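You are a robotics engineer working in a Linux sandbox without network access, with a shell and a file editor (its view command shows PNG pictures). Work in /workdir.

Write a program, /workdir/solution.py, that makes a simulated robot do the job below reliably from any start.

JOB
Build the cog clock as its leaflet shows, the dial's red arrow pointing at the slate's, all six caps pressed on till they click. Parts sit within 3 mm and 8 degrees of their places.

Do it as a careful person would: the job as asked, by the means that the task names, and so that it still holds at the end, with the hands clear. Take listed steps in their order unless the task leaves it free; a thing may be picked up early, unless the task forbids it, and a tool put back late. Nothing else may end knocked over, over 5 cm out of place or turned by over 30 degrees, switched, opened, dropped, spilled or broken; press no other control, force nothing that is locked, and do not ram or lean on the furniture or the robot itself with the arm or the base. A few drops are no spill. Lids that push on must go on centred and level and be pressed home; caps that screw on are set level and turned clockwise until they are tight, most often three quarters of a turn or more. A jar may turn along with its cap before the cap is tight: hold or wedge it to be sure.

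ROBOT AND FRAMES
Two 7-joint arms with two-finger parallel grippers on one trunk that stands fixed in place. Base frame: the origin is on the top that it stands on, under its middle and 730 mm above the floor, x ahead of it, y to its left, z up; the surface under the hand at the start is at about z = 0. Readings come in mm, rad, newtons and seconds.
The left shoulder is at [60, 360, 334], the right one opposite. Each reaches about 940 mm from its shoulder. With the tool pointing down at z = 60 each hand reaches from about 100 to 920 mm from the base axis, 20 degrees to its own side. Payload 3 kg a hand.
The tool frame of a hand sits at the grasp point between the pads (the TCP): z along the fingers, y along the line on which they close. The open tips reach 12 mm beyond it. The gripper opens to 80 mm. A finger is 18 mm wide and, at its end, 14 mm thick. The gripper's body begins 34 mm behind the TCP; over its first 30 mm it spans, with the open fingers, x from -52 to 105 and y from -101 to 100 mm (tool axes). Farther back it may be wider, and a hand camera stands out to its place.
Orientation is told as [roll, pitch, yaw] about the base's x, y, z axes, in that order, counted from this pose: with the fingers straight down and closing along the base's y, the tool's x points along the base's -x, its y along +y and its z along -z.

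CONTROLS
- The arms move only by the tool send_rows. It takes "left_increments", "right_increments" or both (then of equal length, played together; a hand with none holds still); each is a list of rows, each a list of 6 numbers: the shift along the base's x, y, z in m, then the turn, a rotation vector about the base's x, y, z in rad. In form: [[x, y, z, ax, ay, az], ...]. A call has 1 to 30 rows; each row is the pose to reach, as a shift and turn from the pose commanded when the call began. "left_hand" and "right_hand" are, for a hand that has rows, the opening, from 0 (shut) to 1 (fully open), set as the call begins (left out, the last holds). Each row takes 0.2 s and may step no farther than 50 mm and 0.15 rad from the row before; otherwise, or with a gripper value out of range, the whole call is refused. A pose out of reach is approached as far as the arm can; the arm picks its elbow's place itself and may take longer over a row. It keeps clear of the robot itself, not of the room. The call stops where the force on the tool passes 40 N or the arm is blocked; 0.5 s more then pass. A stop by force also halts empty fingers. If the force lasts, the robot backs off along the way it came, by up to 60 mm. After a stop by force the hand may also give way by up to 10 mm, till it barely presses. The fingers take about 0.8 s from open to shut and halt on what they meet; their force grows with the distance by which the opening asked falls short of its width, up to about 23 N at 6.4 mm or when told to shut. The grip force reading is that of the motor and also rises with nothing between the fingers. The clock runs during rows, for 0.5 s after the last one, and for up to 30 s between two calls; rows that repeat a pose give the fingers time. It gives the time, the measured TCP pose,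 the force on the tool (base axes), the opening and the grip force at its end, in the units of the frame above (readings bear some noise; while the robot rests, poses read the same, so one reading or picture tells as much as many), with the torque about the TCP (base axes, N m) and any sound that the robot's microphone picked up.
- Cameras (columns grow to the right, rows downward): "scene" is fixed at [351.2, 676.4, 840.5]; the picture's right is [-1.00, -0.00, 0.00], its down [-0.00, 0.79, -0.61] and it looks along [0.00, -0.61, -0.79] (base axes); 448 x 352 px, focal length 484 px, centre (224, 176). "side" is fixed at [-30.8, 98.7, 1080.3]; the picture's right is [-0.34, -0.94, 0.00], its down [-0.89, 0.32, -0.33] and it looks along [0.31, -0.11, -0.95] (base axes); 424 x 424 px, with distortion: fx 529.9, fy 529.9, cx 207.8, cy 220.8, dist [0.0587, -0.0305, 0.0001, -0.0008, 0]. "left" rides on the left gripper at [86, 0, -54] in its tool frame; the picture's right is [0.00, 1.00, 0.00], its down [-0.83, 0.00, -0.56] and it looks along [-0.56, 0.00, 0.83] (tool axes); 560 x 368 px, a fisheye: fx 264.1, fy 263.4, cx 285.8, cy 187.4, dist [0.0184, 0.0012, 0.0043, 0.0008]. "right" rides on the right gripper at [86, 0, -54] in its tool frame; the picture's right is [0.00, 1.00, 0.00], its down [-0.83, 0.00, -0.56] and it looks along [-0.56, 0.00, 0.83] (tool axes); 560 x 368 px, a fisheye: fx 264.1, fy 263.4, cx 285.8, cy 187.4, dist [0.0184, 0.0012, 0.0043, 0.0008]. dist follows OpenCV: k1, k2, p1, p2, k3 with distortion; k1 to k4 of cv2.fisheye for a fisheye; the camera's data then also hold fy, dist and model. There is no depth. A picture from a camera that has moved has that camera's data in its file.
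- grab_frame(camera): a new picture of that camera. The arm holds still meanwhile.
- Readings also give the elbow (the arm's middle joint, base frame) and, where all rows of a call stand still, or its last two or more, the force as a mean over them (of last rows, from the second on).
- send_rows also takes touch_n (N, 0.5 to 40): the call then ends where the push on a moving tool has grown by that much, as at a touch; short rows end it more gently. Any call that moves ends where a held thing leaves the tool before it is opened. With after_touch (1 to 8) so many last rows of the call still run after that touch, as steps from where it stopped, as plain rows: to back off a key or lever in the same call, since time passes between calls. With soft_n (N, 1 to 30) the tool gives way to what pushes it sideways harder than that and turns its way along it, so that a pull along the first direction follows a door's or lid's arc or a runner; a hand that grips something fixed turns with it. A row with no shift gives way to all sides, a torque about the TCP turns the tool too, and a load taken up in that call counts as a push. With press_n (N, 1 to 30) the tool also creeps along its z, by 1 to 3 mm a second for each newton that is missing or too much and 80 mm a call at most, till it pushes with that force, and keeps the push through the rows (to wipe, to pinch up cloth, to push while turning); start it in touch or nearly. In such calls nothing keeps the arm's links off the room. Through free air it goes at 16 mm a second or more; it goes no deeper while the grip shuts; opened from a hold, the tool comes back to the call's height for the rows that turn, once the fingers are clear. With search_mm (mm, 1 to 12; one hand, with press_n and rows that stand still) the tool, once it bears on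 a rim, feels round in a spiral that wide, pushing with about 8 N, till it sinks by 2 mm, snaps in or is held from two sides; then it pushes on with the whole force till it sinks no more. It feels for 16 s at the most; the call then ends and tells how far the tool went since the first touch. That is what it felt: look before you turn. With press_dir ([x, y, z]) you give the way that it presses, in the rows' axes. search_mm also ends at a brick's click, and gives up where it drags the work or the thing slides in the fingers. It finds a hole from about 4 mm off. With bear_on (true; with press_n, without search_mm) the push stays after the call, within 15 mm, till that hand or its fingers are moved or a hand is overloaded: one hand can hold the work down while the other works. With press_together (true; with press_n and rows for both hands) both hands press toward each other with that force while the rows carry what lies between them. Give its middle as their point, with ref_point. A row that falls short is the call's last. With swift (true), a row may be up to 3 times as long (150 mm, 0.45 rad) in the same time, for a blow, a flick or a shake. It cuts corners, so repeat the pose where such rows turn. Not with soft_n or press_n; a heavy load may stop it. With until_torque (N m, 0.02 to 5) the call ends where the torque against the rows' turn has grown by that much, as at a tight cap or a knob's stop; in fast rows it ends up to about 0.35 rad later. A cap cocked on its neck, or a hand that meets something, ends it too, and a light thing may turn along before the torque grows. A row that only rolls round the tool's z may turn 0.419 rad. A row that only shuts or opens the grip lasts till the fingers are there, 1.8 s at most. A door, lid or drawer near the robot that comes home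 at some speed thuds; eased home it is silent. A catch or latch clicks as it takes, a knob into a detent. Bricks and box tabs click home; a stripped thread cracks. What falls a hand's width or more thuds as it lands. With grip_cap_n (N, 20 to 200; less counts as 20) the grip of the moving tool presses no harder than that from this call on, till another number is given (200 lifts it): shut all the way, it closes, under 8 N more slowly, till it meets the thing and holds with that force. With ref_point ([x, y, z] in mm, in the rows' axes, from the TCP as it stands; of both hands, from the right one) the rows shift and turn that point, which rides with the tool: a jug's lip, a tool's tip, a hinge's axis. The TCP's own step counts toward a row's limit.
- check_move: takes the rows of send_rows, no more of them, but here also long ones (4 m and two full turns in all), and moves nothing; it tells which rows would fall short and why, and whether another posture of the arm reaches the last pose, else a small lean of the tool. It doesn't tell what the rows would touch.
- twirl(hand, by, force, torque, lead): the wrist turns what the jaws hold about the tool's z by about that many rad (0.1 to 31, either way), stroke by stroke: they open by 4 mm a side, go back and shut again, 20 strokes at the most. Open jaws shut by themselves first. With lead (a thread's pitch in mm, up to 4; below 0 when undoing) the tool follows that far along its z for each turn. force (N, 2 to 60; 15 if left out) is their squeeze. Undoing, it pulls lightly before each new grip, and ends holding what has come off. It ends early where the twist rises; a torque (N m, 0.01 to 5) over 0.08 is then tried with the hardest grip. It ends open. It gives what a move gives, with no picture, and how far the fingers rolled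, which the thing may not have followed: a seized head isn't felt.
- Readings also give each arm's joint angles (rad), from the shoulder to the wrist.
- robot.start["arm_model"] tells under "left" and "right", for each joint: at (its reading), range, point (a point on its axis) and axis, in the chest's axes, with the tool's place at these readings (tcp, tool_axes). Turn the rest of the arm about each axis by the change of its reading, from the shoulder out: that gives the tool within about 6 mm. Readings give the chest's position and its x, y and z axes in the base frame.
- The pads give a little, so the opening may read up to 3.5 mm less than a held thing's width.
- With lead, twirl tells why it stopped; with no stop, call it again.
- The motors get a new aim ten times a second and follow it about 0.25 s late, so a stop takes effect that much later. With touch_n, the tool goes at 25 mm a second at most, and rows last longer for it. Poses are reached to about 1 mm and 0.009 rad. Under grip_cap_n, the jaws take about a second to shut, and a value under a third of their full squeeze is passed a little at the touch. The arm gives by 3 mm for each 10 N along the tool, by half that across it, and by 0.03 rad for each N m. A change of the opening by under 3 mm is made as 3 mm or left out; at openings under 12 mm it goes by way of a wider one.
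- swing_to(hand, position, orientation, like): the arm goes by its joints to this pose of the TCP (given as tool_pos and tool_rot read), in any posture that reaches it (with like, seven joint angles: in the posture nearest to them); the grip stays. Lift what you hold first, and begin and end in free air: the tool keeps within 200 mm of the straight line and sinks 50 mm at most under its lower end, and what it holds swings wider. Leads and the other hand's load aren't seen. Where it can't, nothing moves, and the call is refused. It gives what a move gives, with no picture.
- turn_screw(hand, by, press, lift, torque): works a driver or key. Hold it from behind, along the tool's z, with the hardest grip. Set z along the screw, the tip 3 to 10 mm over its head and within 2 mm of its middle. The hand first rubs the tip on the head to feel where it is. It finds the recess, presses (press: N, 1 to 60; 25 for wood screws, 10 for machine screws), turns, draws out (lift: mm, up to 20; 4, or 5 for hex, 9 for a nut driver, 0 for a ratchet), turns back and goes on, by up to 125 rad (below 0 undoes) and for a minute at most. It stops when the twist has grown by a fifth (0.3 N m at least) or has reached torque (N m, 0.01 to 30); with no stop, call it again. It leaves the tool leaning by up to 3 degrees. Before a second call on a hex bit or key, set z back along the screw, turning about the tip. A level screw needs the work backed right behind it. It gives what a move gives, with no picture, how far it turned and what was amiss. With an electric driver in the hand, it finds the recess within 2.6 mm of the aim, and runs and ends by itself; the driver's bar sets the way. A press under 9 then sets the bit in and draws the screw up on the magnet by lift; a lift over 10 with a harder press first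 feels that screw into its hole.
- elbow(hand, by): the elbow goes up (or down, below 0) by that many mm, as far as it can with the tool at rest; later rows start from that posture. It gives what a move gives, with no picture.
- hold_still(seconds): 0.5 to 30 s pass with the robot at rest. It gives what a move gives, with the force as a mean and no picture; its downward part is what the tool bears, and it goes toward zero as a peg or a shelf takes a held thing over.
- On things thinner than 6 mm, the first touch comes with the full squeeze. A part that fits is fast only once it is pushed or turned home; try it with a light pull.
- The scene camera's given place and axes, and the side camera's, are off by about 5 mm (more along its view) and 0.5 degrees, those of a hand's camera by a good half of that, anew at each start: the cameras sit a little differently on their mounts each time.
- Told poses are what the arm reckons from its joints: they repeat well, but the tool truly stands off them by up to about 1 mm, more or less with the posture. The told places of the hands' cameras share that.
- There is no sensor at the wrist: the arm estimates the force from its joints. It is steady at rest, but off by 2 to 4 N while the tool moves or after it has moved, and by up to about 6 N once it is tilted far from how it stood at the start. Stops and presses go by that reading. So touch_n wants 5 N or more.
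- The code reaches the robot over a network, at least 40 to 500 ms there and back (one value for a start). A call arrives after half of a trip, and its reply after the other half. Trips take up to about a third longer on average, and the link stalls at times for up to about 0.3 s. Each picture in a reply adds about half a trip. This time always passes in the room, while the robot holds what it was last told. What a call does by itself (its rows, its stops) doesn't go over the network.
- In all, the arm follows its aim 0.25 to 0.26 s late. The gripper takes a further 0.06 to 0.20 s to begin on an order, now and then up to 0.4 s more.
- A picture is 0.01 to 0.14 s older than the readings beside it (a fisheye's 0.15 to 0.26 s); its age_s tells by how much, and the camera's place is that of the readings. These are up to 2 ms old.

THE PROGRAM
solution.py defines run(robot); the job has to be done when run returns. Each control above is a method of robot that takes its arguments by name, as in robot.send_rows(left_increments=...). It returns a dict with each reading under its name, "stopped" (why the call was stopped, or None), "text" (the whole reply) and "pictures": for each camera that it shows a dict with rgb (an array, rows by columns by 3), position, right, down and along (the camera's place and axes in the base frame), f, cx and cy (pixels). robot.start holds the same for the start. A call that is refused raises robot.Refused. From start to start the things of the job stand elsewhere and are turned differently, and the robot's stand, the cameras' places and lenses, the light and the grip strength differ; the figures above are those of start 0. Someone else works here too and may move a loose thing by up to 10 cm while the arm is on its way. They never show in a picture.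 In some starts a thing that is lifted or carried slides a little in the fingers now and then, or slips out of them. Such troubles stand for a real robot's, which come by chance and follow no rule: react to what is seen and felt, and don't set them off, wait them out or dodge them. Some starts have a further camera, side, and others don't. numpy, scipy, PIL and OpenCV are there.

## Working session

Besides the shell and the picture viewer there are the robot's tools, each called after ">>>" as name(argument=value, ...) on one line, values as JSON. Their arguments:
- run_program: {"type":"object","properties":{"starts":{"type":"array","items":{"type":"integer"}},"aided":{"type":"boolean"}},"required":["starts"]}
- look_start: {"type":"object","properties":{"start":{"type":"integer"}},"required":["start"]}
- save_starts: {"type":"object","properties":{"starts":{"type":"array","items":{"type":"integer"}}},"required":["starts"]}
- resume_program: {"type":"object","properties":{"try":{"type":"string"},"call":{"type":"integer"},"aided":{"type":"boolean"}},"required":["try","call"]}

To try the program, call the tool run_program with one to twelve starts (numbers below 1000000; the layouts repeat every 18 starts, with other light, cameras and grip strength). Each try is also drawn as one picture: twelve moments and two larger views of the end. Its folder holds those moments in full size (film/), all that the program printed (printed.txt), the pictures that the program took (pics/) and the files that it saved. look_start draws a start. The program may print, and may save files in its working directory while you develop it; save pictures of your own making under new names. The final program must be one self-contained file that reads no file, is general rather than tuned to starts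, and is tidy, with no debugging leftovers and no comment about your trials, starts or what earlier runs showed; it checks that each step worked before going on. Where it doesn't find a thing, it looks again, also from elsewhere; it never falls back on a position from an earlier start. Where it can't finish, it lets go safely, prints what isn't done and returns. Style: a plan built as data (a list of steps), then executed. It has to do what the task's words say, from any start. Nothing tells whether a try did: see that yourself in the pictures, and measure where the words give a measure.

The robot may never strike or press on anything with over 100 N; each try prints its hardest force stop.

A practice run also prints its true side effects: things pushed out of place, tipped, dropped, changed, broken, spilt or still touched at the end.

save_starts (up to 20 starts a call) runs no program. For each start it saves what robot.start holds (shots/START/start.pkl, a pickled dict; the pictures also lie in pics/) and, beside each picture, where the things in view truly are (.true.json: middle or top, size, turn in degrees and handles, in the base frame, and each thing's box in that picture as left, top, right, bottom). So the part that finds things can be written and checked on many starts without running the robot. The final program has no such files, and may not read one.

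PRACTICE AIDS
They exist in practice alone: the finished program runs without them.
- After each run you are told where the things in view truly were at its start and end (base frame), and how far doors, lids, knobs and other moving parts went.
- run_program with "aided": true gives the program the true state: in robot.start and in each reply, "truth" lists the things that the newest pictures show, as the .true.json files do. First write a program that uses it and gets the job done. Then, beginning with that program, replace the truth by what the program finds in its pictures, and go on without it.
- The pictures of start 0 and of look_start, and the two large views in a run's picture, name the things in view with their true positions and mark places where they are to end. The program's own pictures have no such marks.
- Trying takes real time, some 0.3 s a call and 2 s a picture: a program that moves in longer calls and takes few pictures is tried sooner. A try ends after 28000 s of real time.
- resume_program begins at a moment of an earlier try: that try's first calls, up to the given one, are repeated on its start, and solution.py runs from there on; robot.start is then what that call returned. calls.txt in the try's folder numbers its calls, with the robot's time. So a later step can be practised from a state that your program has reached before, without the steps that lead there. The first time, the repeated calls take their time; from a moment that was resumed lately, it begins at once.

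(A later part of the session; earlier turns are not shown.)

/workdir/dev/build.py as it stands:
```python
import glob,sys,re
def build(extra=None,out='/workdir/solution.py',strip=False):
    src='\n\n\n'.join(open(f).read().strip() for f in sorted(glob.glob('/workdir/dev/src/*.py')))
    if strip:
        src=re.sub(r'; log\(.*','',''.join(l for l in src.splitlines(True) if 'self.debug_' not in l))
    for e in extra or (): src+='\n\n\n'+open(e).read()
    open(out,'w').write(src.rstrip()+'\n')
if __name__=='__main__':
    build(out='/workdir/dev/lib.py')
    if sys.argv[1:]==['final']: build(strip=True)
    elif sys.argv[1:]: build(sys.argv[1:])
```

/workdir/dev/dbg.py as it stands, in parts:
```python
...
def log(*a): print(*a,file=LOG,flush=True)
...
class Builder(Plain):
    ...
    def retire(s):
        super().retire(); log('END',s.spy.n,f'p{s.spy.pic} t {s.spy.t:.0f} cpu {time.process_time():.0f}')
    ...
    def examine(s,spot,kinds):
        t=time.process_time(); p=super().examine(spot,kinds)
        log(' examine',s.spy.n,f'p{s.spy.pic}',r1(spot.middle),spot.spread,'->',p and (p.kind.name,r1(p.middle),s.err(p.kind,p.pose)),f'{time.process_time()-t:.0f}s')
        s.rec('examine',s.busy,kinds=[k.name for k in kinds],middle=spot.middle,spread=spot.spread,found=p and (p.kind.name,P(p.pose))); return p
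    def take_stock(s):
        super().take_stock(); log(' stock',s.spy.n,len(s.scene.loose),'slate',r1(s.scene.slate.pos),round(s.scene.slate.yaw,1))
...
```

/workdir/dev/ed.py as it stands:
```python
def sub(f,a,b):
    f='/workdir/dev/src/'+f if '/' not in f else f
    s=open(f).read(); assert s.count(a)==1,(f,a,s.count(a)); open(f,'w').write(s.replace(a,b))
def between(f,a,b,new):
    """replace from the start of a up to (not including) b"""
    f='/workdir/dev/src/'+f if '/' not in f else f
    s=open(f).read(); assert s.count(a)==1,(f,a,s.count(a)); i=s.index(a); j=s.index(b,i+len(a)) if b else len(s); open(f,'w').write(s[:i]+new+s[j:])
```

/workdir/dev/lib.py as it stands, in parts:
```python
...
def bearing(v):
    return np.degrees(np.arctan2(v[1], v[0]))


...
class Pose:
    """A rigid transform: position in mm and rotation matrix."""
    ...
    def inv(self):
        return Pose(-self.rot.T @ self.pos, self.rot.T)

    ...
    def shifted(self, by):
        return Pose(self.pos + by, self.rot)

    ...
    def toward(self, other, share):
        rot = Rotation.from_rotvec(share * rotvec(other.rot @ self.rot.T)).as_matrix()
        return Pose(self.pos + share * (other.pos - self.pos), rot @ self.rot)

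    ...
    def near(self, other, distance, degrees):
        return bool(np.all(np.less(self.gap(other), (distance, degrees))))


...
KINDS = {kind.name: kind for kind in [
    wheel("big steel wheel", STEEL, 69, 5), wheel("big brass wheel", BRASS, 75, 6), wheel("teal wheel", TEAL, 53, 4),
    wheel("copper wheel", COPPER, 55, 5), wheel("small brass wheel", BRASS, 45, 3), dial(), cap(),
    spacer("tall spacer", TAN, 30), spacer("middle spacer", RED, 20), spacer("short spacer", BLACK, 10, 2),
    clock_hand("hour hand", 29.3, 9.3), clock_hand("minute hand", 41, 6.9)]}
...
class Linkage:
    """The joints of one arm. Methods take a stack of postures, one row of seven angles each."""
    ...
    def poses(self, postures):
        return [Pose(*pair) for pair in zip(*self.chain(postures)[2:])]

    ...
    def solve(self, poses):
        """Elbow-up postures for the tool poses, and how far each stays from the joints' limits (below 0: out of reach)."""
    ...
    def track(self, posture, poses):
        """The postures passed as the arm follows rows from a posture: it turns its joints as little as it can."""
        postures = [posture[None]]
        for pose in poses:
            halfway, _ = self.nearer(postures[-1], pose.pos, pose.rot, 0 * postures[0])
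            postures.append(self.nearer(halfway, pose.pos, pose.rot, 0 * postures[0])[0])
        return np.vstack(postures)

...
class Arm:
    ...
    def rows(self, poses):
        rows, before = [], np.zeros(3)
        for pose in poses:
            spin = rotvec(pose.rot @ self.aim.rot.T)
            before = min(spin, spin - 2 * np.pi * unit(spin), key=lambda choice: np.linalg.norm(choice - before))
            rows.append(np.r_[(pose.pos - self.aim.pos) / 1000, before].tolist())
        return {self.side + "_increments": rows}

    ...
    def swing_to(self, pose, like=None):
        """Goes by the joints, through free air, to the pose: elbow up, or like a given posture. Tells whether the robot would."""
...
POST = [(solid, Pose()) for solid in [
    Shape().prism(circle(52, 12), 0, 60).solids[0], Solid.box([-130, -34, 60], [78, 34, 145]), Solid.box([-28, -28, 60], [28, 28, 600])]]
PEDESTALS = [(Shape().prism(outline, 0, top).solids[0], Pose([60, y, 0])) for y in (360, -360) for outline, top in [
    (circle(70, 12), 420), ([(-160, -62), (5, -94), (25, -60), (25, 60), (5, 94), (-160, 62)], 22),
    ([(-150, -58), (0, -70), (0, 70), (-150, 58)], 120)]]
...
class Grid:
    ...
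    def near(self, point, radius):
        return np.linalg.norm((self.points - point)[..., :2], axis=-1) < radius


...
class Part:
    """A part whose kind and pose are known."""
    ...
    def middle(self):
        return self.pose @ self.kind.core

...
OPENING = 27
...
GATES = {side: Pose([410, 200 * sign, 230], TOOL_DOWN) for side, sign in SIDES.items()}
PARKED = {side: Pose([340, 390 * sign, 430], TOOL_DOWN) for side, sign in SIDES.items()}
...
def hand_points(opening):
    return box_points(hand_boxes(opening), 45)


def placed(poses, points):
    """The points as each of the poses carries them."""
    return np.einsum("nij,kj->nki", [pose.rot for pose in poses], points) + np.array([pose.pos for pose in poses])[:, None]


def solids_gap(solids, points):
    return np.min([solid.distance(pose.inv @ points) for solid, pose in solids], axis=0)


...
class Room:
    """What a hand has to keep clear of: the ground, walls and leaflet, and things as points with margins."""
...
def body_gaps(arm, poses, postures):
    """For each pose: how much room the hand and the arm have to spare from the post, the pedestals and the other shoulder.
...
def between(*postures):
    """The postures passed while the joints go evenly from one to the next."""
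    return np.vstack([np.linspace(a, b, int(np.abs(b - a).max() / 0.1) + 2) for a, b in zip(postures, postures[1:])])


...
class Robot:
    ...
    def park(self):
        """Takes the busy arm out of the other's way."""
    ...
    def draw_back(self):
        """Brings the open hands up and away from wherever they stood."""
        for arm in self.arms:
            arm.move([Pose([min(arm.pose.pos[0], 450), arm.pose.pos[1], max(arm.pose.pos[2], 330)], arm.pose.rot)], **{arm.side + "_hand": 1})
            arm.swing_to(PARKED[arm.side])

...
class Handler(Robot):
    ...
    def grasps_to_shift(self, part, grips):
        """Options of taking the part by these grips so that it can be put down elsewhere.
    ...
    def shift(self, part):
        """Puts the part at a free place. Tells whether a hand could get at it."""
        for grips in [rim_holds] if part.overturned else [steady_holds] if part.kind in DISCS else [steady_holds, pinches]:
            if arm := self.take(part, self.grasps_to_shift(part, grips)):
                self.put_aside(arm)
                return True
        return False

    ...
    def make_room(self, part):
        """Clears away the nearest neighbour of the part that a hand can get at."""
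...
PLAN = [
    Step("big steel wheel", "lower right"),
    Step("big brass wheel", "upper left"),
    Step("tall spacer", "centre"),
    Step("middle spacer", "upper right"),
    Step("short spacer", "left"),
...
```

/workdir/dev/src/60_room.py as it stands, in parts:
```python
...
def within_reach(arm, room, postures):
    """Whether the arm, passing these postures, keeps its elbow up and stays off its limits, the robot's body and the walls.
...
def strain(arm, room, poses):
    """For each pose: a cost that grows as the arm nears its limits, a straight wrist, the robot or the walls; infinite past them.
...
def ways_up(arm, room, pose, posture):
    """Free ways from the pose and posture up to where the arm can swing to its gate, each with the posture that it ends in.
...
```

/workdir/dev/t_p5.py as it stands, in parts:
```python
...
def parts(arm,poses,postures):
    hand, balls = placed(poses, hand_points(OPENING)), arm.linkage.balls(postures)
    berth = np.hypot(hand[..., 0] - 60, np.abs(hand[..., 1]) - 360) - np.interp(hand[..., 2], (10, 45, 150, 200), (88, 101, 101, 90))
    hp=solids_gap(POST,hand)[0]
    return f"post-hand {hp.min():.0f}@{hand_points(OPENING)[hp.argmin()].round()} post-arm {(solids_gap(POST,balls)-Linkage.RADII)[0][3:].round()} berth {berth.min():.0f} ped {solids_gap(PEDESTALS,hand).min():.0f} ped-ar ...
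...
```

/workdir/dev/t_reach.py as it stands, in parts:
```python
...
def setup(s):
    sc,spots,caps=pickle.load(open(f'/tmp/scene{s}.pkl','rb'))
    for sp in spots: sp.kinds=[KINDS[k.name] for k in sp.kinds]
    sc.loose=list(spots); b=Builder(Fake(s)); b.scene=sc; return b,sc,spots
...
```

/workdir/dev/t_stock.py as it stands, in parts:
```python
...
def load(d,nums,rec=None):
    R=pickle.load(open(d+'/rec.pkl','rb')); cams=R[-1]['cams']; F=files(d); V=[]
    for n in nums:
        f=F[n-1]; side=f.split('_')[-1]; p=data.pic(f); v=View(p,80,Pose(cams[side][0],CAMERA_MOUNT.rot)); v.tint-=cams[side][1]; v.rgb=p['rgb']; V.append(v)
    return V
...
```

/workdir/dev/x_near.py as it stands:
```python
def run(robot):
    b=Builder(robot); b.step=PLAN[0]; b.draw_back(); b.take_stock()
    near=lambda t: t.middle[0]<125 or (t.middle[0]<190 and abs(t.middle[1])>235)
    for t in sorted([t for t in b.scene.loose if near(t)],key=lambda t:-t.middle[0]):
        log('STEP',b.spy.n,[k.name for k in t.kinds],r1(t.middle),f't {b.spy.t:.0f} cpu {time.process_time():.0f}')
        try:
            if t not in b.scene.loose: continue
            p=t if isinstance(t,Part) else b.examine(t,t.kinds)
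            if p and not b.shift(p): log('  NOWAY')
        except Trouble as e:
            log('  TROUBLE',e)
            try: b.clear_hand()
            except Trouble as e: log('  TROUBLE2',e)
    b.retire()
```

```bash
cd /workdir && cat > dev/x_o2.py <<'EOF'
import pickle
def run(robot):
    b=Builder(robot); b.draw_back(); b.take_stock(); sc=b.scene; b.park(); out=[]
    part=Part(KINDS['cap'],Pose([15.5,-197.2,0])); sc.loose=[part]; room=Room(sc)
    opts=list(b.grasps_to_shift(part,steady_holds))
    for arm in b.arms:
        arm.swing_to(GATES[arm.side])
        E=[o[1] for o in opts]; Q,S=arm.linkage.solve(E); G=body_gaps(arm,E,Q); ok=(Q[:,0]<1.65)&(S>0.01); n=0
        for i in np.argsort(-np.where(ok,G,-999)):
            if n>=(90 if arm.side=='left' else 170): break
            w=opts[i][2](arm)
            if not w: continue
            n+=1; end=w[-1]; top=w[0]
            mid=top.shifted(Z*50+np.array([130,60,0])); q1=arm.linkage.solve([mid])[0][0]; way=arm.linkage.poses(between(arm.posture,q1))
            way=[way[k] for k in np.linspace(0,len(way)-1,13).round().astype(int)[1:]]+[mid.toward(top,s) for s in np.linspace(0,1,11)[1:]]+[top.toward(end,s) for s in np.linspace(0,1,7)[1:]]
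            try: text=robot.check_move(**arm.rows(way))['text']
            except robot.Refused as e: text='REFUSED'+str(e)
            out.append((arm.side,G[i],text,[(p.pos,p.rot) for p in way],arm.posture))
        arm.swing_to(PARKED[arm.side])
    pickle.dump(out,open('map.pkl','wb'))
EOF
python dev/build.py dev/dbg.py dev/x_o2.py
```

```text
(no output)
```

>>> run_program(starts=[17], aided=true)

```text
start 17: the program ran to its end; ended at 145 s after 301 calls; force stops 0; side effects: none; picture: runs/032_start17/film.png
truly, at the start (base frame, mm): slate plaque middle [315.0, -50.0, 52.0], turned -90.0 degrees; big brass wheel middle [421.0, 239.0, 18.0], turned 24.0 degrees; copper wheel middle [446.0, 145.0, 18.0], turned -97.0 degrees; short spacer middle [178.0, 112.0, 17.0], turned 108.0 degrees; big steel wheel middle [403.0, -393.0, 18.0], turned -11.0 degrees; teal wheel middle [427.0, -215.0, 18.0], turned 65.0 degrees; short spacer middle [148.0, 243.0, 17.0], turned 157.0 degrees; small brass wheel middle [309.0, 158.0, 18.0], turned 157.0 degrees; middle spacer middle [248.0, 120.0, 22.0], turned -56.0 degrees; tall spacer middle [96.0, 257.0, 15.0], turned -123.0 degrees; clock dial middle [285.0, -342.0, 18.0], turned -90.0 degrees; hour hand middle [173.0, -379.0, 17.0], turned 37.0 degrees; minute hand middle [153.0, -52.0, 17.0], turned 122.0 degrees; pearl cap middle [96.0, 77.0, 6.0], turned 122.0 degrees; pearl cap middle [120.0, -222.0, 6.0], turned -175.0 degrees; pearl cap middle [149.0, 190.0, 18.0], turned -31.0 degrees
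truly, at the end (base frame, mm): slate plaque middle [315.0, -50.0, 52.0], turned -90.0 degrees; big brass wheel middle [421.0, 239.0, 18.0], turned 24.0 degrees; copper wheel middle [446.0, 145.0, 18.0], turned -97.0 degrees; short spacer middle [178.0, 112.0, 17.0], turned 108.0 degrees; big steel wheel middle [403.0, -393.0, 18.0], turned -11.0 degrees; teal wheel middle [427.0, -215.0, 18.0], turned 65.0 degrees; short spacer middle [148.0, 243.0, 17.0], turned 157.0 degrees; small brass wheel middle [309.0, 158.0, 18.0], turned 157.0 degrees; middle spacer middle [248.0, 120.0, 22.0], turned -56.0 degrees; tall spacer middle [96.0, 257.0, 15.0], turned -123.0 degrees; clock dial middle [285.0, -342.0, 18.0], turned -90.0 degrees; hour hand middle [173.0, -379.0, 17.0], turned 37.0 degrees; minute hand middle [153.0, -52.0, 17.0], turned 122.0 degrees; pearl cap middle [96.0, 77.0, 6.0], turned 122.0 degrees; pearl cap middle [120.0, -222.0, 6.0], turned -175.0 degrees; pearl cap middle [149.0, 190.0, 18.0], turned -31.0 degrees
```

```bash
cd /workdir/dev && cat > t_p8.py <<'EOF'
from t_p5 import *
import re
b,sc,spots=setup(17); M=pickle.load(open('/workdir/runs/032_start17/map.pkl','rb')); c=np.array([15.5,-197.2,6]); from collections import Counter; C=Counter()
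for side,g,text,way,q0 in M:
    arm=b.arms[side=='right']; way=[Pose(*p) for p in way]; m=re.search(r'\(row (\d+): ([^;]*); short by ([\d.]+)',text); q=arm.linkage.solve(way[-1:])[0]
    res=('ok' if 'fall short' not in text else f"r{m.group(1)} {m.group(2)[-12:]} {m.group(3)} "+('other' if 'another' in text else 'none')) ; C[side,res.split()[0],res.split()[-1]]+=1
    if res=='ok' or 'other' in res: print(side[0],res,round(g),round(180-way[-1].tilt),round(bearing(-way[-1].rot[:,0])),(way[-1].inv@c).round(),parts(arm,way[-1:],q))
print(C); print(M[0][2])
EOF
python t_p8.py | cut -c1-190 | (head -40; echo ...; tail -4)
```

```text
l ok -22 46 25 [ -6. -26.  10.] post-hand 3@[ -32.  104. -105.] post-arm [  8.   8. -10.  24.  43.] berth -3 ped 26 ped-arm 79
l ok -23 40 60 [-3. 26. 11.] post-hand 8@[ -46.   46. -210.] post-arm [75. -9. 71. -6. 38.] berth 13 ped 35 ped-arm 87
l ok -24 46 20 [ -3. -26.  12.] post-hand 5@[ -32.  104. -105.] post-arm [ 19.  11. -10.  35.  50.] berth -6 ped 22 ped-arm 71
l ok -25 50 30 [ -6. -13.  10.] post-hand 9@[ -32.  104. -105.] post-arm [ 27.   8. -11.  32.  43.] berth -6 ped 22 ped-arm 78
l ok -26 50 25 [ -8. -26.   7.] post-hand 3@[ -32.  104. -105.] post-arm [ 16.   8. -13.  32.  41.] berth -3 ped 23 ped-arm 80
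l ok -28 50 20 [ -6. -26.  10.] post-hand 5@[ -32.  104. -105.] post-arm [ 27.   7. -14.  43.  48.] berth -5 ped 20 ped-arm 71
l ok -29 53 30 [ -6. -13.  10.] post-hand 8@[ -32.  104. -105.] post-arm [ 38.   5. -15.  39.  40.] berth -4 ped 23 ped-arm 80
l ok -31 56 30 [ -8. -13.  12.] post-hand 9@[ -32.  104. -105.] post-arm [ 44.   2. -17.  46.  37.] berth -2 ped 25 ped-arm 81
l ok -31 46 30 [ -3. -13.  11.] post-hand 10@[-32. 104. -76.] post-arm [ 15.  13. -17.  25.  45.] berth -7 ped 21 ped-arm 76
l ok -31 53 25 [ -6. -26.   8.] post-hand 6@[-32. 104. -46.] post-arm [ 27.   2. -17.  41.  38.] berth 0 ped 25 ped-arm 82
r r18 he shoulder) 14.0 other -1 15 150 [ 0. 26. 10.] post-hand 20@[ -32. -104. -105.] post-arm [134.  72. 143.  51.  51.] berth 10 ped 23 ped-arm -1
r r19 he shoulder) 15.0 other -2 15 145 [ 0. 26. 10.] post-hand 22@[ -32. -104. -105.] post-arm [135.  75. 144.  48.  51.] berth 16 ped 25 ped-arm -2
r ok -4 34 -130 [  3. -13.  12.] post-hand 21@[  46.  -46. -210.] post-arm [34. 72. 28. 10. 54.] berth 1 ped 32 ped-arm 67
r ok -5 34 -135 [ 3.  0. 12.] post-hand 21@[  46.  -46. -210.] post-arm [26. 66. 18.  9. 50.] berth -4 ped 29 ped-arm 74
r r16 he shoulder) 4.0 other -5 12 -35 [  0. -26.  10.] post-hand 25@[  32.  104. -105.] post-arm [134.  72. 149.  55.  53.] berth 13 ped 23 ped-arm -5
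r ok -5 34 -120 [  3. -26.  12.] post-hand 21@[  46.  -46. -210.] post-arm [44. 74. 37.  9. 50.] berth 21 ped 34 ped-arm 63
r ok -5 34 -125 [  3. -13.  11.] post-hand 21@[  46.  -46. -210.] post-arm [37. 70. 32.  9. 48.] berth 11 ped 34 ped-arm 69
r ok -5 34 -130 [ 3.  0. 11.] post-hand 21@[  46.  -46. -210.] post-arm [29. 65. 22.  9. 44.] berth 4 ped 34 ped-arm 76
r ok -5 34 -115 [  3. -26.  11.] post-hand 21@[  46.  -46. -210.] post-arm [48. 72. 40.  9. 45.] berth 29 ped 37 ped-arm 66
r ok -6 34 -120 [  3. -13.  11.] post-hand 21@[  46.  -46. -210.] post-arm [40. 68. 36.  8. 41.] berth 21 ped 35 ped-arm 71
r ok -6 40 45 [-3. 26. 12.] post-hand 28@[ -32.  104. -105.] post-arm [25. 68. 19. 13. 60.] berth -6 ped 26 ped-arm 62
r r17 he shoulder) 13.0 other -7 12 -40 [  0. -26.  10.] post-hand 28@[  32.  104. -105.] post-arm [135.  75. 150.  53.  53.] berth 19 ped 27 ped-arm -7
r ok -8 46 45 [-3. 26. 12.] post-hand 25@[ -32.  104. -105.] post-arm [12. 53.  6. 22. 51.] berth 1 ped 28 ped-arm 69
r ok -8 56 20 [ -8. -26.  12.] post-hand 9@[ -32.  104. -105.] post-arm [32. 31.  6. 58. 45.] berth -3 ped 22 ped-arm 74
r ok -8 56 25 [ -8. -26.  11.] post-hand 6@[-32. 104. -46.] post-arm [20. 23.  7. 50. 35.] berth 2 ped 28 ped-arm 84
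r ok -8 53 20 [ -6. -26.  10.] post-hand 6@[ -32.  104. -105.] post-arm [22. 34.  9. 51. 46.] berth -4 ped 21 ped-arm 72
r ok -8 46 50 [-3. 26. 12.] post-hand 21@[ -32.  104. -105.] post-arm [11. 47.  6. 12. 43.] berth 12 ped 30 ped-arm 79
r r17 he shoulder) 7.0 other -9 12 -45 [  0. -26.  10.] post-hand 32@[  32.  104. -105.] post-arm [136.  78. 152.  51.  53.] berth 26 ped 31 ped-arm -9
r ok -9 34 -135 [  3. -13.  12.] post-hand 26@[  32. -104. -105.] post-arm [31. 74. 24. 19. 60.] berth -9 ped 22 ped-arm 64
r ok -10 40 45 [-3. 13. 12.] post-hand 17@[ -32.  104. -105.] post-arm [19. 59. 12.  4. 51.] berth -3 ped 28 ped-arm 73
r ok -10 34 -145 [ 3. 13. 12.] post-hand 9@[  32. -104.  -76.] post-arm [17. 61.  5. 17. 52.] berth -10 ped 19 ped-arm 75
r ok -12 40 40 [-3.  0. 12.] post-hand 17@[ -32.  104. -105.] post-arm [12. 54.  2.  5. 48.] berth -6 ped 27 ped-arm 76
r ok -12 40 50 [-3. 26. 12.] post-hand 25@[ -32.  104. -105.] post-arm [26. 63. 21.  2. 52.] berth 6 ped 29 ped-arm 71
r ok -13 46 55 [-3. 26. 11.] post-hand 17@[ -46.   46. -175.] post-arm [11. 41.  6.  1. 35.] berth 20 ped 32 ped-arm 88
r ok -14 50 20 [ -6. -26.  10.] post-hand 5@[ -32.  104. -105.] post-arm [11. 38.  0. 43. 48.] berth -5 ped 20 ped-arm 71
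r ok -14 34 -110 [  3. -26.  12.] post-hand 21@[  46.  -46. -210.] post-arm [51. 69. 45.  0. 37.] berth 32 ped 41 ped-arm 69
r ok -15 56 30 [ -8. -13.  12.] post-hand 9@[ -32.  104. -105.] post-arm [14. 26. -1. 46. 37.] berth -2 ped 25 ped-arm 81
r ok -15 50 45 [-6. 26. 10.] post-hand 24@[ -32.  104. -105.] post-arm [ 5. 45. -1. 28. 48.] berth 2 ped 26 ped-arm 72
r ok -16 34 -115 [  3. -13.  11.] post-hand 21@[  46.  -46. -210.] post-arm [44. 66. 39. -2. 35.] berth 31 ped 40 ped-arm 74
r ok -16 46 40 [-3. 13. 12.] post-hand 19@[ -32.  104. -105.] post-arm [ 6. 50. -2. 22. 50.] berth -6 ped 25 ped-arm 71
...
r ok -25 56 40 [-8. 13. 12.] post-hand 19@[ -32.  104. -105.] post-arm [  8.  30. -11.  41.  40.] berth 0 ped 31 ped-arm 78
r ok -25 53 60 [-6. 26.  8.] post-hand 5@[ -46.   46. -175.] post-arm [ -6.  17. -11.  -3.  20.] berth 29 ped 33 ped-arm 103
Counter({('right', 'ok', 'ok'): 74, ('left', 'r22', 'none'): 20, ('left', 'r20', 'none'): 18, ('left', 'r21', 'none'): 15, ('right', 'r21', 'none'): 15, ('right', 'r22', 'none'): 14, ('right
left hand would fall short: row 23, 24, 25, 26, 27, 28 (row 23: the arm would meet the robot's body; short by 6.0 mm and 0.0 rad; no clear posture reaches the last pose from here; it does wi
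```

```bash
cd /workdir/dev && ls ../runs/*/map.pkl && cat > t_p8.py <<'EOF'
from t_p5 import *
import re,glob
b,sc,spots=setup(17); OK=[];BAD=[]
def comps(arm,poses,Q):
    hand, balls = placed(poses, hand_points(OPENING)), arm.linkage.balls(Q)
    berth = np.hypot(hand[..., 0] - 60, np.abs(hand[..., 1]) - 360) - np.interp(hand[..., 2], (10, 45, 150, 200), (88, 101, 101, 90))
    hp=solids_gap(POST,hand); back=hand_points(OPENING)[:,2]<-106
    return np.c_[hp[:,~back].min(1),hp[:,back].min(1),(solids_gap(POST,balls)-Linkage.RADII)[:,3:],berth.min(1),solids_gap(PEDESTALS,hand).min(1),(solids_gap(PEDESTALS, balls[:, 4:]) - Linkage.RADII[4:]).min(1)]
for side,g,text,way,q0 in pickle.load(open('/workdir/runs/032_start17/map.pkl','rb')):
    arm=b.arms[side=='right']; way=[Pose(*p) for p in way]; m=re.search(r'\(row (\d+): ([^;]*); short by ([\d.]+)',text)
    Q=arm.linkage.track(q0,way)[1:]; c=comps(arm,way,Q); k=int(m.group(1))-1 if m else len(way)
    if m and 'body' not in m.group(2): continue
    OK.append(c[:k]); 
    if m: BAD.append(np.r_[c[k],side=='right'])
OK=np.vstack(OK); BAD=np.array(BAD); np.set_printoptions(precision=0)
print('hand back b3 b4 b5 b6 b7 berth ped pedarm'); print(OK.min(0)); print(np.percentile(OK,1,axis=0))
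rel=BAD[:,:-1]-OK.min(0); 
for j in range(10):
    s=rel.argmin(1)==j
    if s.any(): print(j,s.sum(),np.percentile(BAD[s,j],[0,25,50,75,100]))
EOF
python t_p8.py
```

```text
../runs/020_start1/map.pkl
../runs/022_start4/map.pkl
../runs/032_start17/map.pkl
hand back b3 b4 b5 b6 b7 berth ped pedarm
[-29.  -7. -44. -12. -38. -10. -15. -11.  19.  32.]
[-11.   1.  14.  10. -12.  -2.   3.  -6.  24.  68.]
7 92 [-18. -12. -10.  -8.  -5.]
8 61 [13. 19. 20. 22. 25.]
9 1 [31. 31. 31. 31. 31.]
```

```bash
cd /workdir/dev && cat > t_p9.py <<'EOF'
from t_p5 import *
import re,glob
np.set_printoptions(precision=0)
b,sc,spots=setup(17); out=[]
for side,g,text,way,q0 in pickle.load(open('/workdir/runs/032_start17/map.pkl','rb')):
    arm=b.arms[side=='right']; way=[Pose(*p) for p in way]; m=re.search(r'\(row (\d+): ([^;]*); short by ([\d.]+)',text); k=int(m.group(1))-1 if m else len(way)
    H=placed(way[:k],hand_points(27))
    for j,s in enumerate(POST):
        d=solids_gap([s],H); i=np.unravel_index(d.argmin(),d.shape); out.append((j,d.min(),side,i[0],H[i],hand_points(27)[i[1]]))
for j in range(3):
    for o in sorted([o for o in out if o[0]==j],key=lambda o:o[1])[:5]: print(o)
EOF
python t_p9.py; grep -n "post" ../dev/x_near.py | head -3
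```

```text
(0, -0.6119519079442739, 'right', 20, array([ -8., -44.,  59.]), array([-32., 104., -46.]))
(0, 1.278643213093865, 'right', 20, array([  1., -53.,  59.]), array([-32., 104., -46.]))
(0, 2.4871104543683984, 'right', 25, array([  5., -53.,  62.]), array([-32., 104., -76.]))
(0, 3.4714867794117126, 'right', 24, array([ 27., -48.,  27.]), array([-32., 104., -46.]))
(0, 3.567754730752725, 'right', 21, array([ 27., -49.,  62.]), array([  32., -104.,  -46.]))
(1, -29.019566425338297, 'right', 18, array([ 45.,  -5., 115.]), array([ -32.,  104., -105.]))
(1, -25.161216817602707, 'right', 17, array([ 53.,  -9., 120.]), array([ -32.,  104., -105.]))
(1, -25.018377662278283, 'right', 18, array([ 28.,  -9., 115.]), array([ -32.,  104., -105.]))
(1, -23.244367261303864, 'right', 17, array([ 38., -11., 120.]), array([ -32.,  104., -105.]))
(1, -19.827178269905943, 'right', 18, array([ 54., -14., 115.]), array([ -32.,  104., -105.]))
(2, -13.018377662278283, 'right', 19, array([ 15., -15., 110.]), array([ -32.,  104., -105.]))
(2, -9.128196683034815, 'right', 20, array([ 19., -17., 105.]), array([ -32.,  104., -105.]))
(2, -5.265970540213061, 'right', 18, array([ 10., -23., 115.]), array([ -32.,  104., -105.]))
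(2, -5.244367261303864, 'right', 19, array([ 12., -23., 110.]), array([ -32.,  104., -105.]))
(2, -4.231728951650524, 'right', 17, array([ 22., -24., 120.]), array([ -32.,  104., -105.]))
```

View /workdir/runs/031_start17/film.png

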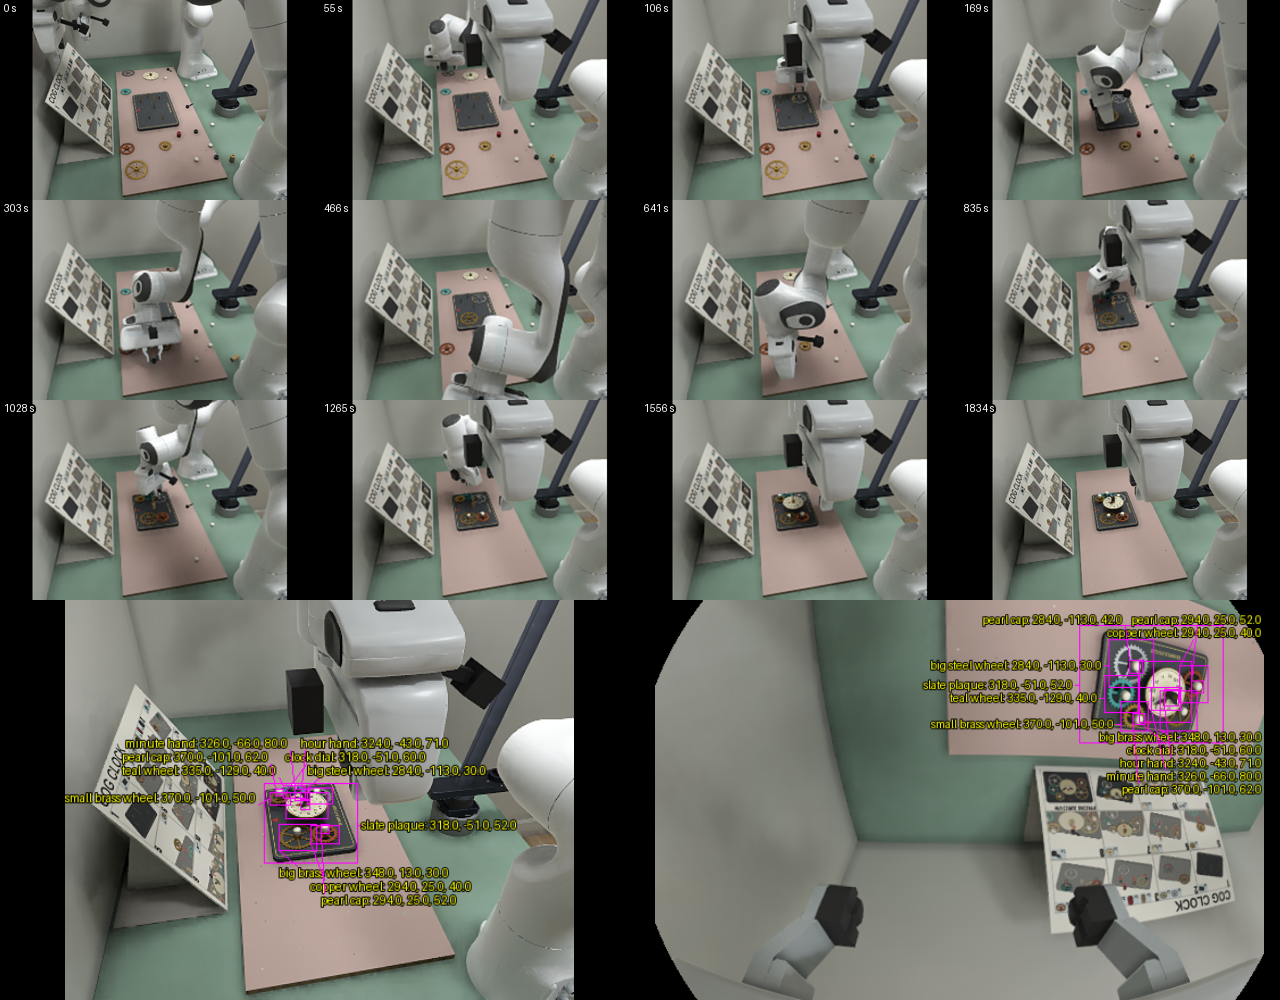

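```bash
cd /workdir && cat > /tmp/e.py <<'EOF'
from ed import *
between('60_room.py','def body_gaps(','def within_reach(','''def body_gaps(arm, poses, postures):
    """For each pose: how much room the hand and the arm have to spare from the post, the pedestals and the other shoulder.

    Round each pedestal the robot keeps a berth of its own for the hand. The post is drawn too large, so a lack counts less there.
    """
    hand, balls = placed(poses, hand_points(OPENING)), arm.linkage.balls(postures)
    points, radii = np.hstack([hand, balls]), np.r_[[0] * hand.shape[1], Linkage.RADII]
    shoulder = np.linalg.norm(np.maximum(np.abs(points - arm.linkage.points[0] * [1, -1, 1]) - 70 * Y, 0), axis=2) - 58 - radii - 14
    post = solids_gap(POST, points) - radii - 14
    berth = np.hypot(hand[..., 0] - 60, np.abs(hand[..., 1]) - 360) - np.interp(hand[..., 2], (10, 45, 150, 200), (88, 101, 101, 90))
    return np.hstack([shoulder, np.maximum(post, 0.3 * post), berth, 2 * solids_gap(PEDESTALS, hand) - 14,
                      solids_gap(PEDESTALS, balls[:, 4:]) - Linkage.RADII[4:]]).min(axis=1)


''')
EOF
PYTHONPATH=/workdir/dev python /tmp/e.py && python dev/build.py dev/dbg.py && cd dev && cat > t_p10.py <<'EOF'
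from t_p5 import *
b,sc,spots=setup(17); part=Part(KINDS['cap'],Pose([15.5,-197.2,0])); sc.loose=[part]; room=Room(sc)
M=pickle.load(open('/workdir/runs/032_start17/map.pkl','rb'))
opts=list(b.grasps_to_shift(part,steady_holds)); arm=b.arms[1]; arm.aim=GATES[arm.side]; arm.opening=80
c=strain(arm,room,[o[1] for o in opts])+[o[0] for o in opts]; n=0
for i in np.argsort(c):
    if not np.isfinite(c[i]) or n>100: break
    w=opts[i][2](arm)
    if w and np.isfinite(strain(arm,room,[*w,w[-1].shifted(25*Z)])).all():
        n+=1; q=arm.linkage.solve(w[:1])[0][0]; r=next(ways_up(arm,room,w[0],q),None)
        o=[m[2][:60] for m in M if m[0]=='right' and Pose(*m[3][-1]).near(w[-1],0.5,0.5)]
        if q[0]<1.7: print(n,round(c[i]),round(180-w[0].tilt),round(bearing(-w[0].rot[:,0])),(w[-1].inv@part.middle).round(),bool(r),o)
EOF
timeout 300 python t_p10.py | head -30
```

```text
1 107 56 25 [ -8. -26.  11.] True ['every row is in reach']
2 109 56 35 [-8.  0. 11.] True ['every row is in reach']
3 111 56 20 [ -8. -26.  12.] True ['every row is in reach']
4 114 56 30 [ -8. -13.  12.] True ['every row is in reach']
5 117 53 20 [ -6. -26.  10.] True ['every row is in reach']
6 117 46 50 [-3. 26. 12.] True ['every row is in reach']
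7 120 46 50 [-3. 13. 12.] True ['every row is in reach']
8 121 46 55 [-3. 26. 11.] True ['every row is in reach']
9 123 46 45 [-3. 13. 12.] True ['every row is in reach']
10 125 50 45 [-6. 26. 10.] True ['every row is in reach']
11 126 53 25 [ -6. -26.   8.] True ['every row is in reach']
13 126 46 45 [-3. 26. 12.] True ['every row is in reach']
14 127 50 20 [ -6. -26.  10.] True ['every row is in reach']
16 129 56 40 [-8. 26. 12.] True ['every row is in reach']
17 131 53 30 [ -6. -13.  10.] True ['every row is in reach']
21 137 53 45 [-6. 26.  8.] True ['every row is in reach']
22 137 56 40 [-8. 13. 12.] True ['every row is in reach']
23 140 46 40 [-3. 13. 12.] True ['every row is in reach']
24 143 56 15 [ -8. -26.  11.] True ['right hand would fall short: row 27, 28 (row 27: the arm wou']
26 144 46 60 [-3. 26. 11.] True ['every row is in reach']
29 147 53 40 [-6. 26. 10.] True ['right hand would fall short: row 28 (row 28: the arm would m']
37 152 40 45 [-3.  0. 12.] True ['every row is in reach']
41 154 40 40 [-3.  0. 12.] True ['every row is in reach']
42 158 40 50 [-3.  0. 12.] True ['every row is in reach']
48 162 40 55 [-3.  0. 11.] True ['every row is in reach']
53 168 40 60 [-3.  0. 11.] True ['every row is in reach']
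54 168 40 60 [-3. 26. 11.] True ['every row is in reach']
55 168 40 50 [-3. 13. 12.] True ['every row is in reach']
57 169 40 35 [ -3. -13.  12.] True ['every row is in reach']
58 170 40 40 [ -3. -13.  11.] True ['every row is in reach']
```

```bash
cd /workdir && cat > dev/x_shift.py <<'EOF'
def run(robot):
    b=Builder(robot); b.step=PLAN[0]; b.draw_back(); b.take_stock(); sc=b.scene
    for spot in sorted([s for s in sc.loose if s.middle[0]<30 and s.weight>0.5],key=lambda s:-s.middle[0]):
        try:
            part=b.examine(spot,spot.kinds) if spot in sc.loose else None
            for _ in range(4):
                if not part or part not in sc.loose or b.shift(part): break
                b.make_room(part)
        except (Trouble,Stuck) as e: log('TROUBLE',e)
    b.retire()
EOF
python dev/build.py dev/dbg.py dev/x_shift.py
```

```text
(no output)
```

>>> run_program(starts=[17,9,8], aided=true)

```text
start 17: the program ran to its end; ended at 58 s after 39 calls; force stops 0; side effects: none; picture: runs/033_start17/film.png
truly, at the start (base frame, mm): slate plaque middle [315.0, -50.0, 52.0], turned -90.0 degrees; big brass wheel middle [421.0, 239.0, 18.0], turned 24.0 degrees; copper wheel middle [446.0, 145.0, 18.0], turned -97.0 degrees; short spacer middle [178.0, 112.0, 17.0], turned 108.0 degrees; big steel wheel middle [403.0, -393.0, 18.0], turned -11.0 degrees; teal wheel middle [427.0, -215.0, 18.0], turned 65.0 degrees; short spacer middle [148.0, 243.0, 17.0], turned 157.0 degrees; small brass wheel middle [309.0, 158.0, 18.0], turned 157.0 degrees; middle spacer middle [248.0, 120.0, 22.0], turned -56.0 degrees; tall spacer middle [96.0, 257.0, 15.0], turned -123.0 degrees; clock dial middle [285.0, -342.0, 18.0], turned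 -90.0 degrees; hour hand middle [173.0, -379.0, 17.0], turned 37.0 degrees; minute hand middle [153.0, -52.0, 17.0], turned 122.0 degrees; pearl cap middle [96.0, 77.0, 6.0], turned 122.0 degrees; pearl cap middle [120.0, -222.0, 6.0], turned -175.0 degrees; pearl cap middle [149.0, 190.0, 18.0], turned -31.0 degrees
truly, at the end (base frame, mm): slate plaque middle [315.0, -50.0, 52.0], turned -90.0 degrees; big brass wheel middle [421.0, 239.0, 18.0], turned 24.0 degrees; copper wheel middle [446.0, 145.0, 18.0], turned -97.0 degrees; short spacer middle [178.0, 112.0, 17.0], turned 108.0 degrees; big steel wheel middle [403.0, -393.0, 18.0], turned -11.0 degrees; teal wheel middle [427.0, -215.0, 18.0], turned 65.0 degrees; short spacer middle [148.0, 243.0, 17.0], turned 157.0 degrees; small brass wheel middle [309.0, 158.0, 18.0], turned 157.0 degrees; middle spacer middle [248.0, 120.0, 22.0], turned -56.0 degrees; tall spacer middle [96.0, 257.0, 15.0], turned -123.0 degrees; clock dial middle [285.0, -342.0, 18.0], turned -90.0 degrees; hour hand middle [173.0, -379.0, 17.0], turned 37.0 degrees; minute hand middle [153.0, -52.0, 17.0], turned 122.0 degrees; pearl cap middle [96.0, 77.0, 6.0], turned 122.0 degrees; pearl cap middle [120.0, -222.0, 6.0], turned -175.0 degrees; pearl cap middle [149.0, 190.0, 18.0], turned -31.0 degrees

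start 9: the program ran to its end; ended at 462 s after 173 calls; force stops 0; side effects: none; picture: runs/033_start9/film.png
truly, at the start (base frame, mm): slate plaque middle [315.0, 0.0, 52.0], turned -90.0 degrees; big brass wheel middle [330.0, 300.0, 18.0], turned -123.0 degrees; copper wheel middle [402.0, 171.0, 18.0], turned -103.0 degrees; short spacer middle [153.0, 156.0, 17.0], turned -19.0 degrees; big steel wheel middle [457.0, -331.0, 18.0], turned -93.0 degrees; teal wheel middle [427.0, -235.0, 18.0], turned -17.0 degrees; short spacer middle [158.0, 200.0, 17.0], turned -77.0 degrees; small brass wheel middle [315.0, 190.0, 18.0], turned -90.0 degrees; middle spacer middle [131.0, 248.0, 10.0], turned -68.0 degrees; tall spacer middle [103.0, 168.0, 15.0], turned 104.0 degrees; clock dial middle [259.0, -278.0, 18.0], turned 155.0 degrees; hour hand middle [112.0, 46.0, 5.0], turned -128.0 degrees; minute hand middle [173.0, -52.0, 17.0], turned -167.0 degrees; pearl cap middle [63.0, 159.0, 6.0], turned -140.0 degrees; pearl cap middle [187.0, -144.0, 18.0], turned 114.0 degrees; pearl cap middle [-29.0, 111.0, 6.0], turned -106.0 degrees
truly, at the end (base frame, mm): slate plaque middle [315.0, 0.0, 52.0], turned -90.0 degrees; big brass wheel middle [330.0, 300.0, 18.0], turned -123.0 degrees; copper wheel middle [402.0, 171.0, 18.0], turned -103.0 degrees; short spacer middle [153.0, 156.0, 17.0], turned -19.0 degrees; big steel wheel middle [457.0, -331.0, 18.0], turned -93.0 degrees; teal wheel middle [427.0, -235.0, 18.0], turned -17.0 degrees; short spacer middle [158.0, 200.0, 17.0], turned -77.0 degrees; small brass wheel middle [315.0, 190.0, 18.0], turned -90.0 degrees; middle spacer middle [131.0, 248.0, 10.0], turned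 -68.0 degrees; tall spacer middle [103.0, 168.0, 15.0], turned 104.0 degrees; clock dial middle [259.0, -278.0, 18.0], turned 155.0 degrees; hour hand middle [112.0, 46.0, 5.0], turned -128.0 degrees; minute hand middle [173.0, -52.0, 17.0], turned -167.0 degrees; pearl cap middle [63.0, 159.0, 6.0], turned -140.0 degrees; pearl cap middle [187.0, -144.0, 18.0], turned 114.0 degrees; pearl cap middle [460.0, 451.0, 6.0], turned -140.0 degrees

start 8: the program ran to its end; ended at 211 s after 111 calls; force stops 0; side effects: none; picture: runs/033_start8/film.png
truly, at the start (base frame, mm): slate plaque middle [371.0, 19.0, 52.0], turned -88.0 degrees; big brass wheel middle [423.0, 360.0, 18.0], turned 165.0 degrees; copper wheel middle [380.0, 231.0, 18.0], turned -61.0 degrees; short spacer middle [166.0, 447.0, 5.0], turned 161.0 degrees; big steel wheel middle [385.0, -294.0, 18.0], turned 96.0 degrees; teal wheel middle [499.0, -206.0, 6.0], turned 81.0 degrees; short spacer middle [159.0, 272.0, 17.0], turned -40.0 degrees; small brass wheel middle [302.0, 254.0, 18.0], turned -106.0 degrees; middle spacer middle [161.0, 173.0, 22.0], turned -88.0 degrees; tall spacer middle [91.0, 203.0, 15.0], turned -8.0 degrees; clock dial middle [285.0, -242.0, 18.0], turned -90.0 degrees; hour hand middle [33.0, -218.0, 5.0], turned 47.0 degrees; minute hand middle [181.0, 72.0, 17.0], turned 127.0 degrees; pearl cap middle [37.0, 198.0, 6.0], turned 49.0 degrees; pearl cap middle [173.0, -56.0, 18.0], turned 117.0 degrees; pearl cap middle [5.0, 236.0, 6.0], turned 105.0 degrees
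truly, at the end (base frame, mm): slate plaque middle [371.0, 19.0, 52.0], turned -88.0 degrees; big brass wheel middle [423.0, 360.0, 18.0], turned 165.0 degrees; copper wheel middle [380.0, 231.0, 18.0], turned -61.0 degrees; short spacer middle [166.0, 447.0, 5.0], turned 161.0 degrees; big steel wheel middle [385.0, -294.0, 18.0], turned 96.0 degrees; teal wheel middle [499.0, -206.0, 6.0], turned 81.0 degrees; short spacer middle [159.0, 272.0, 17.0], turned -40.0 degrees; small brass wheel middle [302.0, 254.0, 18.0], turned -106.0 degrees; middle spacer middle [161.0, 173.0, 22.0], turned -88.0 degrees; tall spacer middle [91.0, 203.0, 15.0], turned -8.0 degrees; clock dial middle [285.0, -242.0, 18.0], turned -90.0 degrees; hour hand middle [33.0, -218.0, 5.0], turned 47.0 degrees; minute hand middle [181.0, 72.0, 17.0], turned 127.0 degrees; pearl cap middle [37.0, 198.0, 6.0], turned 49.0 degrees; pearl cap middle [173.0, -56.0, 18.0], turned 117.0 degrees; pearl cap middle [381.0, 555.0, 6.0], turned 144.0 degrees
```

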